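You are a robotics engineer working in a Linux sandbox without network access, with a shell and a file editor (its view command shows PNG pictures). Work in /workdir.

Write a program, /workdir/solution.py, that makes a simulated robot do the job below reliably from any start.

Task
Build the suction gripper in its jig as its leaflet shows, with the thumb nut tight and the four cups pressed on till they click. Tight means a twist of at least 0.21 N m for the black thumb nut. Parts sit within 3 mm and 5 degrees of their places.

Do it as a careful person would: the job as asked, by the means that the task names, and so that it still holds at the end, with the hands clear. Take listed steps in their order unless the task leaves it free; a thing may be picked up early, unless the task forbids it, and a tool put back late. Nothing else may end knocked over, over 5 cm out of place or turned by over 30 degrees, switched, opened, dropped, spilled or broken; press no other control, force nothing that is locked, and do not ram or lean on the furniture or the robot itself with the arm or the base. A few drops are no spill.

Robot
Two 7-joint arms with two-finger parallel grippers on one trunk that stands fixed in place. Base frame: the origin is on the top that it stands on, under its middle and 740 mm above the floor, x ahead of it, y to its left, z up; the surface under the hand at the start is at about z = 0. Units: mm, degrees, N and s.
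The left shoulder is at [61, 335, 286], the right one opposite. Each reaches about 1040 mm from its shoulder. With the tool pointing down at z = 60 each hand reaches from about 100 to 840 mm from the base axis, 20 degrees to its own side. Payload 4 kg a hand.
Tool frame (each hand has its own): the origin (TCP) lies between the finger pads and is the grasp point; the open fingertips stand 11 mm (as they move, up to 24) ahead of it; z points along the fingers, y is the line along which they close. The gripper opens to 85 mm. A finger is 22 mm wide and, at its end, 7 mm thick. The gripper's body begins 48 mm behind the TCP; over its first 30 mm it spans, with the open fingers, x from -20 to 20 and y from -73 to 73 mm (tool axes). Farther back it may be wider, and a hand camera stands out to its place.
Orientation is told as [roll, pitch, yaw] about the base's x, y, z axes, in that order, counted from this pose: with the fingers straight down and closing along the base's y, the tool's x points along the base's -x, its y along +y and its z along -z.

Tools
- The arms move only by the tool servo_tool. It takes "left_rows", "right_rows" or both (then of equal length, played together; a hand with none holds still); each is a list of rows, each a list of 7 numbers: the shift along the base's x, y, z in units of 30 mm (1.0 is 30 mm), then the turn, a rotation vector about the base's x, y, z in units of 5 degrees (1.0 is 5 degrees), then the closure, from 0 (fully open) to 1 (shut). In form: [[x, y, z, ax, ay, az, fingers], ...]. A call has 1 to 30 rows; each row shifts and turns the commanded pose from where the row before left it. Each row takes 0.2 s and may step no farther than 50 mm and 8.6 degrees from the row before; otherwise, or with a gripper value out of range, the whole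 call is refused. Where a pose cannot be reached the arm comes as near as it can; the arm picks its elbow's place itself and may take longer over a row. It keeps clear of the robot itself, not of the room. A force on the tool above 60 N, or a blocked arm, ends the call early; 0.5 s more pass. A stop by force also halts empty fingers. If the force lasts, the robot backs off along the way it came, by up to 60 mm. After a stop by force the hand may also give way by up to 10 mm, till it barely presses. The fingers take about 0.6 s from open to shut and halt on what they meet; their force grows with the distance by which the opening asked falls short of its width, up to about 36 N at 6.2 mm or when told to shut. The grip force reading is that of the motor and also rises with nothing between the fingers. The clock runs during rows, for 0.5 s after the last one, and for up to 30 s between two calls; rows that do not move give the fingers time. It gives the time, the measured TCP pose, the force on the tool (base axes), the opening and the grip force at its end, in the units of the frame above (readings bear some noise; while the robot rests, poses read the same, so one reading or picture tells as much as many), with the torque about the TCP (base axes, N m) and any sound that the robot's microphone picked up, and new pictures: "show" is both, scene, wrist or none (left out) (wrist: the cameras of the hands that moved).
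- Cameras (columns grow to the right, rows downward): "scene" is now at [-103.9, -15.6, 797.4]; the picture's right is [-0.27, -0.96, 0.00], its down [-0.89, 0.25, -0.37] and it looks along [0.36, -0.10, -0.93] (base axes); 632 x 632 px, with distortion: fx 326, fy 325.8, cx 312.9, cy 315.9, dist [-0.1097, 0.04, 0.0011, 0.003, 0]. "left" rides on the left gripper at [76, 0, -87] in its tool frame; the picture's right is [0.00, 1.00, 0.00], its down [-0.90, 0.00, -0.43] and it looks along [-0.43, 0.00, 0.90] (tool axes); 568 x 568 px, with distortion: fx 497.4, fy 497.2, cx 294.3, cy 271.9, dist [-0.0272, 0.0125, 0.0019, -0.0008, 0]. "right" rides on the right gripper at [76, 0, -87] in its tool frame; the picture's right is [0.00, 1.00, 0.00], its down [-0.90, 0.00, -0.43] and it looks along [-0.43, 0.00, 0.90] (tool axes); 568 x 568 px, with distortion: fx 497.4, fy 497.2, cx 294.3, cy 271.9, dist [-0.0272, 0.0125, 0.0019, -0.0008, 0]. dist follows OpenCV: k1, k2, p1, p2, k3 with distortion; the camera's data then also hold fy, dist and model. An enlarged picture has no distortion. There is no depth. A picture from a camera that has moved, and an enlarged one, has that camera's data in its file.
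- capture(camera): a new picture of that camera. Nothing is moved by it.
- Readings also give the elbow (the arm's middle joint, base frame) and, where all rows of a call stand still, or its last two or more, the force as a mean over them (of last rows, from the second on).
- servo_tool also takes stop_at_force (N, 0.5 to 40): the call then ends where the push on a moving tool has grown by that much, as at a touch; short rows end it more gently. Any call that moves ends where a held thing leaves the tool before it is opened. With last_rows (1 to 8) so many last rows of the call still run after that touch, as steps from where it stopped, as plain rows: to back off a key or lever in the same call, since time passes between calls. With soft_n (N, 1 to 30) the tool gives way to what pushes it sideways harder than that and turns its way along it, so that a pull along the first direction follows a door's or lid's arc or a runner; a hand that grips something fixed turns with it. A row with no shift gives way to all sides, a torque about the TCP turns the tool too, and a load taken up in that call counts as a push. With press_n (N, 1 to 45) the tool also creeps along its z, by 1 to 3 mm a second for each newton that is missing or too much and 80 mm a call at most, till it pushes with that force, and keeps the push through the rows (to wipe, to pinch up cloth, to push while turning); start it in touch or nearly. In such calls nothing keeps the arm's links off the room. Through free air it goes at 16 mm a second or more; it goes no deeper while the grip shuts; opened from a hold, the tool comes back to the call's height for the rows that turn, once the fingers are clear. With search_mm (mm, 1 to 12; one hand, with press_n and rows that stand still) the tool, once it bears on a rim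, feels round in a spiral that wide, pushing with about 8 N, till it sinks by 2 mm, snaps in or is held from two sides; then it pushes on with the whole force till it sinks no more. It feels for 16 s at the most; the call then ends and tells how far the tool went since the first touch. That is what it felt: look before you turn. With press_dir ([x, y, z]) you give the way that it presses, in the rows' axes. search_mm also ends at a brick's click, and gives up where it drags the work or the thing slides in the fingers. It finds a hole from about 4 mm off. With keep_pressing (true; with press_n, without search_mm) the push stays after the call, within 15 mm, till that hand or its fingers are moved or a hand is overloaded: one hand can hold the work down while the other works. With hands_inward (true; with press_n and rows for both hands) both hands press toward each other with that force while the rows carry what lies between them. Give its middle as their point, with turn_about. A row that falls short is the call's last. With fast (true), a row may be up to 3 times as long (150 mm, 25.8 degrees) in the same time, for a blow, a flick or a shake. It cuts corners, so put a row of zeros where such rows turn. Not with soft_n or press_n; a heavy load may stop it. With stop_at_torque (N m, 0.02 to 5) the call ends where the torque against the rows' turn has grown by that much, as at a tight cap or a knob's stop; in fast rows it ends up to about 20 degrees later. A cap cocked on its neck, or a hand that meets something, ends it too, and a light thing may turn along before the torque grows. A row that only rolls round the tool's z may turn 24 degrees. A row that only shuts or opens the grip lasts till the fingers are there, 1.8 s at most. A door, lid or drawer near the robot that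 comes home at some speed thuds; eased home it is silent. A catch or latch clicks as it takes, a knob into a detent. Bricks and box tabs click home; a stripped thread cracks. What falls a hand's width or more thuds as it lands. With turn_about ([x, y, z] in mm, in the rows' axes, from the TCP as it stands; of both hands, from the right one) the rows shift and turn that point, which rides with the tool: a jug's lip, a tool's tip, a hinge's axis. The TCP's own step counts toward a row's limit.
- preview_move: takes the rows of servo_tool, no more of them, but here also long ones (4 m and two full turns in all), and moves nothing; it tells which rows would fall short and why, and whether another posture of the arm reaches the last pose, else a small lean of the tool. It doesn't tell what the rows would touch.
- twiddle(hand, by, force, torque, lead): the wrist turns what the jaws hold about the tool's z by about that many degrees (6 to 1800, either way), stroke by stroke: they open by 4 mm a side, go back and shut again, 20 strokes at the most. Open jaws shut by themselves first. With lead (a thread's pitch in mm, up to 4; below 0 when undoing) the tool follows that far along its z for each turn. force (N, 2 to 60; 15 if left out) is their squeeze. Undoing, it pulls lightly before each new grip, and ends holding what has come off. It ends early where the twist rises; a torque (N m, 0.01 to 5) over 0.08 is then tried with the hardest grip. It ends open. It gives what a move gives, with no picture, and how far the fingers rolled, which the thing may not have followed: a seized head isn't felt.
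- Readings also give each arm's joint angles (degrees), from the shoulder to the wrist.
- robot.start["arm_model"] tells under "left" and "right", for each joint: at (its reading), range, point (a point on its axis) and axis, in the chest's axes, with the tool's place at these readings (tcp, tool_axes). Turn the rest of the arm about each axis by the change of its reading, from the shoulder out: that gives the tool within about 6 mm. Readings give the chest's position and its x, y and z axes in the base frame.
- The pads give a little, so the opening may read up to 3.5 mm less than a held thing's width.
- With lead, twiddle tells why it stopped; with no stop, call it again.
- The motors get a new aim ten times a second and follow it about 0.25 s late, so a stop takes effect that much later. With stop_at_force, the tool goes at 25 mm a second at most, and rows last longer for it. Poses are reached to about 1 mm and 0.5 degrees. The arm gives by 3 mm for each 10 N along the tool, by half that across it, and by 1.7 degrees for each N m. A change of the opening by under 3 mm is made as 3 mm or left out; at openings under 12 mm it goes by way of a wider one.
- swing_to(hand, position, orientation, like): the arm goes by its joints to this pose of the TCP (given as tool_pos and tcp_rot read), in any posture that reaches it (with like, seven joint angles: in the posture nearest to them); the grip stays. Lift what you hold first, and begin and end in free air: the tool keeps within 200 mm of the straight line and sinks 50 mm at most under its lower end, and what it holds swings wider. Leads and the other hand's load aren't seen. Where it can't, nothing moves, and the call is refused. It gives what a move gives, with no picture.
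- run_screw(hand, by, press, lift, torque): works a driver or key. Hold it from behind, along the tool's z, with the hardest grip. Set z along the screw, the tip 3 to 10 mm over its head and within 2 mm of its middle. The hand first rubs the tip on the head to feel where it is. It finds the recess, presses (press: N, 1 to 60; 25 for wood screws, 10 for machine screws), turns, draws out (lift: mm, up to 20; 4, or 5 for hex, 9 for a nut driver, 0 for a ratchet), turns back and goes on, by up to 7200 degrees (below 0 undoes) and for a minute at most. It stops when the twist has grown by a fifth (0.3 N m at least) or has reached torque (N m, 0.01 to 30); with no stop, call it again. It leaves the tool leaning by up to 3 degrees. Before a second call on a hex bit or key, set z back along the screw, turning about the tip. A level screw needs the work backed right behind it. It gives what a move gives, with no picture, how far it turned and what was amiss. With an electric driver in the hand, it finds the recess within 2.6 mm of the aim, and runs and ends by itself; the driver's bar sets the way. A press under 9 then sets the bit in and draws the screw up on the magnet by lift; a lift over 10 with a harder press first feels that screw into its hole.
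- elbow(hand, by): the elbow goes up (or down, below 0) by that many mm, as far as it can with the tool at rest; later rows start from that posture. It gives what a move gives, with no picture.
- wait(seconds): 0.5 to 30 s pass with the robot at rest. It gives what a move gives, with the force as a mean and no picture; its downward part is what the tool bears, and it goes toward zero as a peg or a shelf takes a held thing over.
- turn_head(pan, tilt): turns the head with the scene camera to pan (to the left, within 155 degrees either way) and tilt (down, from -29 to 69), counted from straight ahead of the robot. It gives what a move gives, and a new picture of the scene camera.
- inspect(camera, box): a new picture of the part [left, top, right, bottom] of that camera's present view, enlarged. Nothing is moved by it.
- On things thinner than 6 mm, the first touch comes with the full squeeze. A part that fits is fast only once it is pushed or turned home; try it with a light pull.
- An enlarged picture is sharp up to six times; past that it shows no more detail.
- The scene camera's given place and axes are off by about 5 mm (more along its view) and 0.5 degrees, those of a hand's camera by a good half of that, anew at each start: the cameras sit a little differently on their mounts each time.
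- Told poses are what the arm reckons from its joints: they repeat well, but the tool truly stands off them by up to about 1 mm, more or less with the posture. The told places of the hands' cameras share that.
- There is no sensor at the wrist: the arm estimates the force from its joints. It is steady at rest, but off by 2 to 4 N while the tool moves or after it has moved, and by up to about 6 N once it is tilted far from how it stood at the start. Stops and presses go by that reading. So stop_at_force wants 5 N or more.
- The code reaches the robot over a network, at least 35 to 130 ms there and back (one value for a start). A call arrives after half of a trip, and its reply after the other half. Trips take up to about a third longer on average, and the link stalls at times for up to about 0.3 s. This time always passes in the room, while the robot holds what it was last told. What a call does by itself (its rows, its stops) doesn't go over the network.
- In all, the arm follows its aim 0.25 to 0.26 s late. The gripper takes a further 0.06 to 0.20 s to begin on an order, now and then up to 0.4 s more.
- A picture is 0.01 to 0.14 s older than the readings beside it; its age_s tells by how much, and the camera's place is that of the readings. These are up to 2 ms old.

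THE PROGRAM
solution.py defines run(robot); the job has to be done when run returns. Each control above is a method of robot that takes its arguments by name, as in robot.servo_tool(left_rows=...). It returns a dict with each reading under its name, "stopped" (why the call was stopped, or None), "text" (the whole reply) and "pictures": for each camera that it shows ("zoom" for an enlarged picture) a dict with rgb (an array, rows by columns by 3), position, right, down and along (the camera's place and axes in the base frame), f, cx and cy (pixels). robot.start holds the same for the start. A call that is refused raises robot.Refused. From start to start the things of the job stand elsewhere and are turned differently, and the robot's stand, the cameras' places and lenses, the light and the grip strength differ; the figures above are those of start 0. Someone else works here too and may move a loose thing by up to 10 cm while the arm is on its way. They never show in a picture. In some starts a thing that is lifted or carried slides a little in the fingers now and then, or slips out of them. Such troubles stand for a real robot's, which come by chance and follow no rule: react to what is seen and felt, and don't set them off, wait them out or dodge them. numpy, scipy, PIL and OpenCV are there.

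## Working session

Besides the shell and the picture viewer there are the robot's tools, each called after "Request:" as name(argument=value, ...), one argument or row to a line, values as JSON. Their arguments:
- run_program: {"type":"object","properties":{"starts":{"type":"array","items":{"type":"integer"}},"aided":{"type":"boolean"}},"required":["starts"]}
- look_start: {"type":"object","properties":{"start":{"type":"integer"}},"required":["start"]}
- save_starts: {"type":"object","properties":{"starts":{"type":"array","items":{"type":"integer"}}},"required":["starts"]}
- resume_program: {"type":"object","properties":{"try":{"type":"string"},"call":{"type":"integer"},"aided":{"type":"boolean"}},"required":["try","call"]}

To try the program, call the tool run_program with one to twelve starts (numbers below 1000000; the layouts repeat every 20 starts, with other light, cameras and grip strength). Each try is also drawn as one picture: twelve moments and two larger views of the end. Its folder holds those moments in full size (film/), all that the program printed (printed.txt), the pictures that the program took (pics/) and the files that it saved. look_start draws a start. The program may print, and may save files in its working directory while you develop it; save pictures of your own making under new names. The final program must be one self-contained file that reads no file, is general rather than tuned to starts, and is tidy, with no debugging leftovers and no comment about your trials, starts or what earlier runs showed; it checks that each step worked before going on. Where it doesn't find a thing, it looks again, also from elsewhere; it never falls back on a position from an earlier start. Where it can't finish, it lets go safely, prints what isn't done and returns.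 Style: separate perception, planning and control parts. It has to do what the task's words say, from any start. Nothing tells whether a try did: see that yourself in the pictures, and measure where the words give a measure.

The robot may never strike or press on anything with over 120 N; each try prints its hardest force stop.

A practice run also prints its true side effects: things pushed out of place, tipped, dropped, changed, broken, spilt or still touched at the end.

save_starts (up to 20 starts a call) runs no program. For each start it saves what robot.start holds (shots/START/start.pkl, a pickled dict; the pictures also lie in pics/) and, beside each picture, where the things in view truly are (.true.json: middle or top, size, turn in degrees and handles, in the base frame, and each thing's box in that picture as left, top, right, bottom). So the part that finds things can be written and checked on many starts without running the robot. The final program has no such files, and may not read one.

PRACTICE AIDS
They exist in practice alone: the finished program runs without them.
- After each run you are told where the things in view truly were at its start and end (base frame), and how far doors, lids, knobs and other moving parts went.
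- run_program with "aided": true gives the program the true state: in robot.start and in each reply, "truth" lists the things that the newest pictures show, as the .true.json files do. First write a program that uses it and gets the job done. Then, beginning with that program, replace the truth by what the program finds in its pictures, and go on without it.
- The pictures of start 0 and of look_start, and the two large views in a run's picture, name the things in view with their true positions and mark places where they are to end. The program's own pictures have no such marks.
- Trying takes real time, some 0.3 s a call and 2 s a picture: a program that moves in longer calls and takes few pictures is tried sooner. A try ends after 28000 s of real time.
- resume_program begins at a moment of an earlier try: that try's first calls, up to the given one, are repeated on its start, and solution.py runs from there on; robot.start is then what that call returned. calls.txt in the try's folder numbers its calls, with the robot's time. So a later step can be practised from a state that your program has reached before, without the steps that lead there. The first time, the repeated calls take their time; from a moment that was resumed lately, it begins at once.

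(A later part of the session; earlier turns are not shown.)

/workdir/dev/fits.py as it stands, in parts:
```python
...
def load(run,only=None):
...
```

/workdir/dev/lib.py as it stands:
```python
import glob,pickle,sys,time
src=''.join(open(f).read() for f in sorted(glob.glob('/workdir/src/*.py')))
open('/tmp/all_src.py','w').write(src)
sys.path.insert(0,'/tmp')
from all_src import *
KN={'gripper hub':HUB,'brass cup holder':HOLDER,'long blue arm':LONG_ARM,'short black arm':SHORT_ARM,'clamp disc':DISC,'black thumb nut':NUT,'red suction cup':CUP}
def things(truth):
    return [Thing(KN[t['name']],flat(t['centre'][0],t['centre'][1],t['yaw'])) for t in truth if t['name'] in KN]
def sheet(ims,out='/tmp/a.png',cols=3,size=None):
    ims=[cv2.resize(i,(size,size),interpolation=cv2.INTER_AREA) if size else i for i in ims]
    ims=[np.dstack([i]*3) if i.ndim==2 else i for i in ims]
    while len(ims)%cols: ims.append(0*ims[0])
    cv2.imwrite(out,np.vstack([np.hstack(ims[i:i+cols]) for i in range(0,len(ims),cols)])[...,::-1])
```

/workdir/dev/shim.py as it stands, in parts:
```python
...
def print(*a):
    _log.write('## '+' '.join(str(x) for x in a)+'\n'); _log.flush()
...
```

View /tmp/a.png

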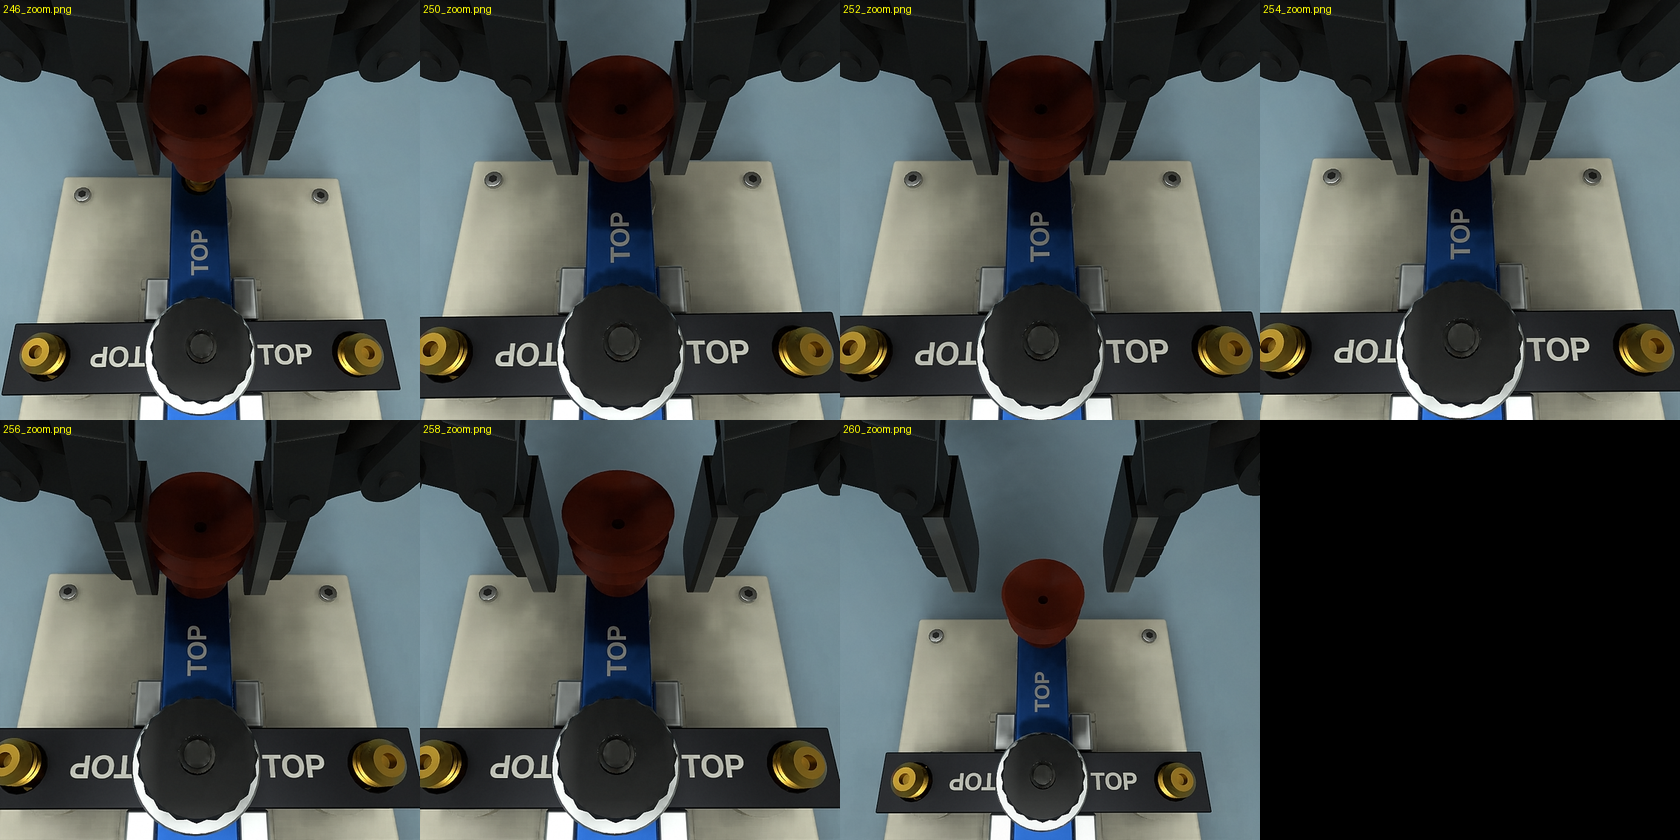

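```bash
cd /workdir && grep -n "snap" runs/016_start0/log.txt | cut -c150-500; grep "^## tw" runs/014_start0/log.txt | cut -c1-420; python3 - <<'EOF'
import json,glob
t=json.load(open(glob.glob('shots/0/pics/*scene*.true.json')[0])); print(str(t)[:600])
import pickle
for s in range(20):
    d=pickle.load(open(f'shots/{s}/start.pkl','rb')); print(s,d['left_tool_pos'],d['right_tool_pos'],round(d['left_joint angles'][2]),round(d['right_joint angles'][2]),round(d['left_joint angles'][6]),round(d['right_joint angles'][6]))
EOF
```

```text
0.13, -0.14] STOP=None | heard: snap KEYS {'heard': 'snap'}
## tw 308.3 [319.5, -99.4, 89.0] [-0.1, -0.2, -60.1] [0.2, 0.4, -1.1] [0.04, 0.33, -0.25] 41.3 ['fingers rolled: 360.0', 'strokes: 3']
## tw 380.5 [319.5, -98.9, 86.8] [-0.1, -0.1, -80.2] [-0.7, 1.1, -0.5] [-0.26, 0.03, -0.12] 41.3 ['fingers rolled: 920.0', 'strokes: 6']
## tw 460.3 [319.4, -99.5, 84.8] [0.8, 0.3, -22.5] [-1.8, -0.1, -1.0] [-0.15, -0.22, -0.32] 41.3 ['fingers rolled: 862.0', 'strokes: 7', 'stopped: the twist at the wrist rose to the torque asked for']
## tw 471.9 [319.8, -99.7, 84.8] [0.7, 0.2, -28.0] [-1.2, 0.8, 0.2] [-0.26, -0.17, -0.19] 41.3 ['fingers rolled: 2.0', 'strokes: 2', 'stopped: the twist at the wrist rose to the torque asked for']
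{'time_s': 0.0, 'things': [{'name': 'gripper hub', 'centre': [468.0, -164.0, 31.0], 'size': [56.0, 42.0, 61.0], 'yaw': -107.0, 'tilt': 0, 'foot_top_z': [0.0, 61.0], 'box': [297, 219, 317, 239]}, {'name': 'brass cup holder', 'centre': [256.0, 26.0, 23.0], 'size': [20.0, 20.0, 46.0], 'yaw': -175.0, 'tilt': 0, 'foot_top_z': [0.0, 46.0], 'box': [255, 304, 263, 316]}, {'name': 'brass cup holder', 'centre': [354.0, -268.0, 23.0], 'size': [20.0, 20.0, 46.0], 'yaw': -106.0, 'tilt': 0, 'foot_top_z': [0.0, 46.0], 'box': [349, 246, 356, 259]}, {'name': 'brass cup holder', 'centre': [489.0, -51.0, 23.0], 
0 [536.4, 85.4, 321.1] [374.3, -267.7, 339.7] -30 73 142 130
1 [453.9, 75.3, 345.3] [375.4, -264.5, 329.0] -22 74 140 129
2 [442.8, 123.3, 266.6] [470.8, -271.2, 255.1] -35 -55 139 150
3 [432.5, 155.5, 303.2] [485.7, -245.1, 281.4] -36 -68 144 140
4 [513.3, 179.0, 259.5] [492.0, -232.5, 266.1] -49 -61 140 141
5 [434.7, 150.5, 280.7] [497.7, -218.2, 289.3] -26 -62 146 140
6 [537.0, 78.5, 303.2] [437.2, -323.1, 257.6] -26 -93 142 132
7 [418.3, 189.2, 292.2] [408.2, -212.0, 344.6] -56 -72 141 141
8 [373.5, -44.2, 267.5] [394.2, -487.0, 316.3] 7 43 133 -146
9 [423.4, 178.0, 313.4] [505.3, -200.7, 243.8] -33 -50 149 141
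10 [413.6, 200.3, 315.9] [495.8, -223.6, 250.2] -30 -51 154 144
11 [458.6, 35.1, 256.9] [491.2, -456.8, 348.8] -20 64 135 -141
12 [423.4, 180.2, 291.7] [476.7, -261.4, 315.5] -38 -77 147 139
13 [433.6, 153.0, 255.6] [499.6, -216.3, 241.2] -45 -50 138 144
14 [452.0, -84.1, 341.9] [479.6, -594.3, 258.7] 10 31 137 -135
15 [446.7, 108.9, 275.4] [443.9, -313.3, 313.2] -32 -90 139 138
16 [436.7, 144.0, 346.9] [490.8, -375.3, 252.9] -31 56 145 -151
17 [427.0, 171.2, 332.6] [490.3, -235.7, 282.4] -38 -63 147 142
18 [425.6, 173.1, 298.7] [425.8, -174.8, 325.9] -34 -46 147 144
19 [525.2, 441.9, 325.2] [374.3, -37.4, 283.1] 49 -8 -149 135
```

```bash
cd /workdir && cat dev/collect.py | head -60; cat dev/t_sv.py; python3 - <<'EOF'
import json,glob
for s in range(20):
    T={}
    for f in glob.glob(f'/workdir/shots/{s}/pics/*.true.json'):
        t=json.load(open(f)); t=t if isinstance(t,list) else t.get('things',t)
        for x in t:
            c=x.get('centre') or x.get('middle'); T[(x['name'],round(c[0]),round(c[1]))]=1
    print(s,len(T),[(n.split()[-1],x,y) for n,x,y in T if (x<130 or (x<200 and abs(y)>230)) and any(k in n for k in('hub','holder','arm','disc','nut','cup'))])
EOF
```

```text
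def run(robot):
    rng=np.random.default_rng(int(abs(robot.start['left_tool_pos'][0])*10))
    st=dict(robot.start); out=dict(pics=[],joints=[st['left_joint angles'],st['right_joint angles']])
    def pose(h): return shift(*st[h+'_tool_pos'])@np.block([[Rotation.from_euler('xyz',st[h+'_tcp_rot'],degrees=True).as_matrix(),np.zeros((3,1))],[np.zeros(3),1]])@TOOL_DOWN
    yaw={'left':0.,'right':0.}; pit={'left':0.,'right':0.}
    def go(h,p,y,pitch=0,g=0):
        A=pose(h); y0=yaw[h]; n=int(max(norm(np.array(p)-A[:3,3])/45,math.hypot(y-y0,pitch-pit[h])/8))+1; rows=[]; p0=A[:3,3].copy()
        for k in range(1,n+1):
            B=tool_pose(p0+(np.array(p)-p0)*k/n,y0+(y-y0)*k/n,pit[h]+(pitch-pit[h])*k/n)
            rows.append(list((B[:3,3]-A[:3,3])/30)+list(rotation_vector(B@inv(A))/5)+[g]); A=B
        rows+=[[0]*6+[g]]*2
        for i in range(0,len(rows),30): st.update(robot.servo_tool(**{h+'_rows':rows[i:i+30]}))
        yaw[h]=y; pit[h]=pitch
        if norm(pose(h)[:3,3]-p)>3: print('short',h,p,y,pose(h)[:3,3])
    truth={(t['name'],tuple(t['centre'])):t for t in robot.start['truth']}
    def snap(cam,box,tag):
        r=robot.inspect(camera=cam,box=box)
        for t in r['truth']: truth[t['name'],tuple(t['centre'])]=t
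        out['pics'].append(dict(tag=tag,cam=cam,pic=r['pictures']['zoom'],tool=pose(cam) if cam!='scene' else None,width=st.get(cam+'_grip_width')))
    def park(h):
        s=1 if h=='left' else -1
        go(h,[330,s*580,370],s*90)
    for h,s in (('left',1),('right',-1)):
        if st[h+'_joint angles'][6]<0: yaw[h]=360.*s
        park(h)
        if abs(st[h+'_joint angles'][2])>25:
            t=st['time_s']; st.update(robot.swing_to(hand=h,position=[330,s*580,370],orientation=[0,0,s*90],like=[-42,8,0,88,0,84,132])); 
    r=robot.turn_head(pan=0,tilt=62); pic=r['pictures']['scene']; out['scene']=pic; r=robot.capture(camera='scene')
    for t in r['truth']: truth[t['name'],tuple(t['centre'])]=t
    hh=H(robot)
    for y0,y1 in ((-130,520),(-500,150)):
        u=np.array([hh.proj(pic,[x,y,0]) for x in (20,600) for y in (y0,y1)]); c=(u.min(0)+u.max(0))/2; w=(u.max(0)-u.min(0)).max()/2
        snap('scene',[int(c[0]-w),int(c[1]-w),int(c[0]+w),int(c[1]+w)],'survey')
    T=list(truth.values())
    o={'orange lens':(-75,470),'black top cover':(-85,370),'green light insert':(15,390),'black terminal base':(35,480)}; t=[t for t in T if t['name'] in o][0]; J=np.array([*(np.array(t['centre'][:2])+o[t['name']]),0]); out['jig']=J
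    for h,s in (('left',1),('right',-1)):
        for y in (0,70,140):
            go(h,J+[0,0,175]+35*np.array([math.cos(math.radians(s*y)),math.sin(math.radians(s*y)),0])*-1,s*y); snap(h,[0,0,568,568],'jig')
        for t in T:
            c=np.array(t['centre'],float)
            if t['name'].split()[-1] not in ('hub','holder','arm','disc','nut','cup'): continue
            d=math.hypot(c[0]-60,c[1]-s*330); do=math.hypot(c[0]-60,c[1]+s*330)
            if d<270 or (do>270 and do<d) or do<170 or d>690 or (t['name'].split()[-1] in('holder','cup') and rng.random()<.5): continue
            az=math.degrees(math.atan2(c[1]-s*330,c[0]-60)); y=az+s*rng.uniform(25,100 if c[0]>400 else 200)
            if c[0]<120: y=az+s*90
            go(h,[c[0]+rng.normal()*8,c[1]+rng.normal()*8,125],y,g=.45); snap(h,[0,0,568,568],'look')
            go(h,[J[0],J[1],150],y,g=.45)
        park(h); print(h,st[h+'_joint angles'])
    out['truth']=list(truth.values())
    pickle.dump(out,open('data.pkl','wb'))
from lib import *
ims=[]
def fingers(v,p): return v.hiding([grid(*b.T) for b in hand_boxes(p['width'])[3:]],p['tool'])
for f in sorted(glob.glob('/workdir/runs/008*/data.pkl'))[int(sys.argv[1]):int(sys.argv[2])]:
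    d=pickle.load(open(f,'rb')); T=things(d['truth'])+[Thing(JIG,flat(*d['jig'][:2],90))]
    for p in d['pics'][:2]:
        v=View.of(p['pic']); s='';t0=time.time()
        for k,n in ((JIG,1),(CUP,4),(HOLDER,4),(LONG_ARM,1),(SHORT_ARM,1),(NUT,1),(HUB,1),(DISC,1)):
            F=found_anywhere(v,k,n); v=v.without(F,2)
            s+=' '+k.name[-4:]+str([(round(t.score,2) if min(norm(t.pose[:2,3]-u.pose[:2,3]) for u in T if u.kind is k)<18 else -round(t.score,2)) for t in F])
            if k is JIG and F: J=F[0]
        print(f[-12:-9],s,round(time.time()-t0,1))
    corr={}
    for h in('left','right'):
        P=[p for p in d['pics'] if p['tag']=='jig' and p['cam']==h]; V=[fingers(View.of(p['pic']),p) for p in P]; t0=time.time()
        F=[found_near(v,JIG,[J.pose@turn(z=a) for a in(-2,0,2)],25) for v in V]
        m=Thing(JIG,flat(*np.mean([t.pose[:2,3] for t in F],0),heading(F[0].pose)))
        corr[h],sup=camera_correction(V,m); print(' ',h,np.round(corr[h][:3,3],1),np.round(rotation_vector(corr[h]),2),round(sup,2),[round(t.score,2) for t in F],round(time.time()-t0,1))
    s=''
    for p in d['pics']:
        if p['tag']!='look': continue
        v=fingers(View.of(p['pic'],corr[p['cam']]),p); u=min(T,key=lambda t:norm(t.pose[:2,3]-p['tool'][:2,3]))
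        t=found_near(v,u.kind,[shift(7,-6)@u.pose@turn(z=a*u.kind.yaw_step+1) for a in((-1,0,1) if u.kind.yaw_step else [0])],30)
        s+=f' {u.kind.name[-4:]} {t.score:.2f} {np.round((t.pose-u.pose)[:2,3],1)}'
        im=v.rgb.copy(); im[v.hidden]//=2; im[v.hidden]+=np.uint8([0,40,0])
        for q in v.edges_of(t.kind.shape,t.pose)[1]: cv2.circle(im,tuple(np.rint(q).astype(int)),1,(0,255,0))
        if u.kind in (HUB,DISC,NUT,SHORT_ARM): ims.append(im)
    print(' ',s)
sheet(ims[:12],cols=4,size=400)
0 16 []
1 16 [('nut', 109, -82)]
2 16 [('hub', 129, 143), ('holder', 192, -298), ('arm', 127, -111), ('cup', 102, -238)]
3 16 [('cup', 118, -238)]
4 16 [('nut', 116, -253)]
5 16 [('cup', 120, -141)]
6 16 [('hub', 91, 56), ('cup', 125, -237)]
7 16 [('hub', 173, 248), ('holder', 189, -264), ('cup', 88, 48)]
8 16 [('cup', 57, -191)]
9 16 [('holder', 124, 85)]
10 16 [('cup', 110, 200)]
11 16 [('cup', 95, -105)]
12 16 [('arm', 107, 72)]
13 16 [('holder', 195, -260)]
14 16 [('holder', 57, -78), ('cup', 185, -408)]
15 16 [('disc', 195, 260), ('nut', 97, -238)]
16 16 [('arm', 125, -7), ('arm', 117, 178), ('cup', 146, -288)]
17 16 [('holder', 125, -262), ('arm', 66, 144), ('cup', 192, -296)]
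18 16 [('hub', 176, 337)]
19 16 []
```

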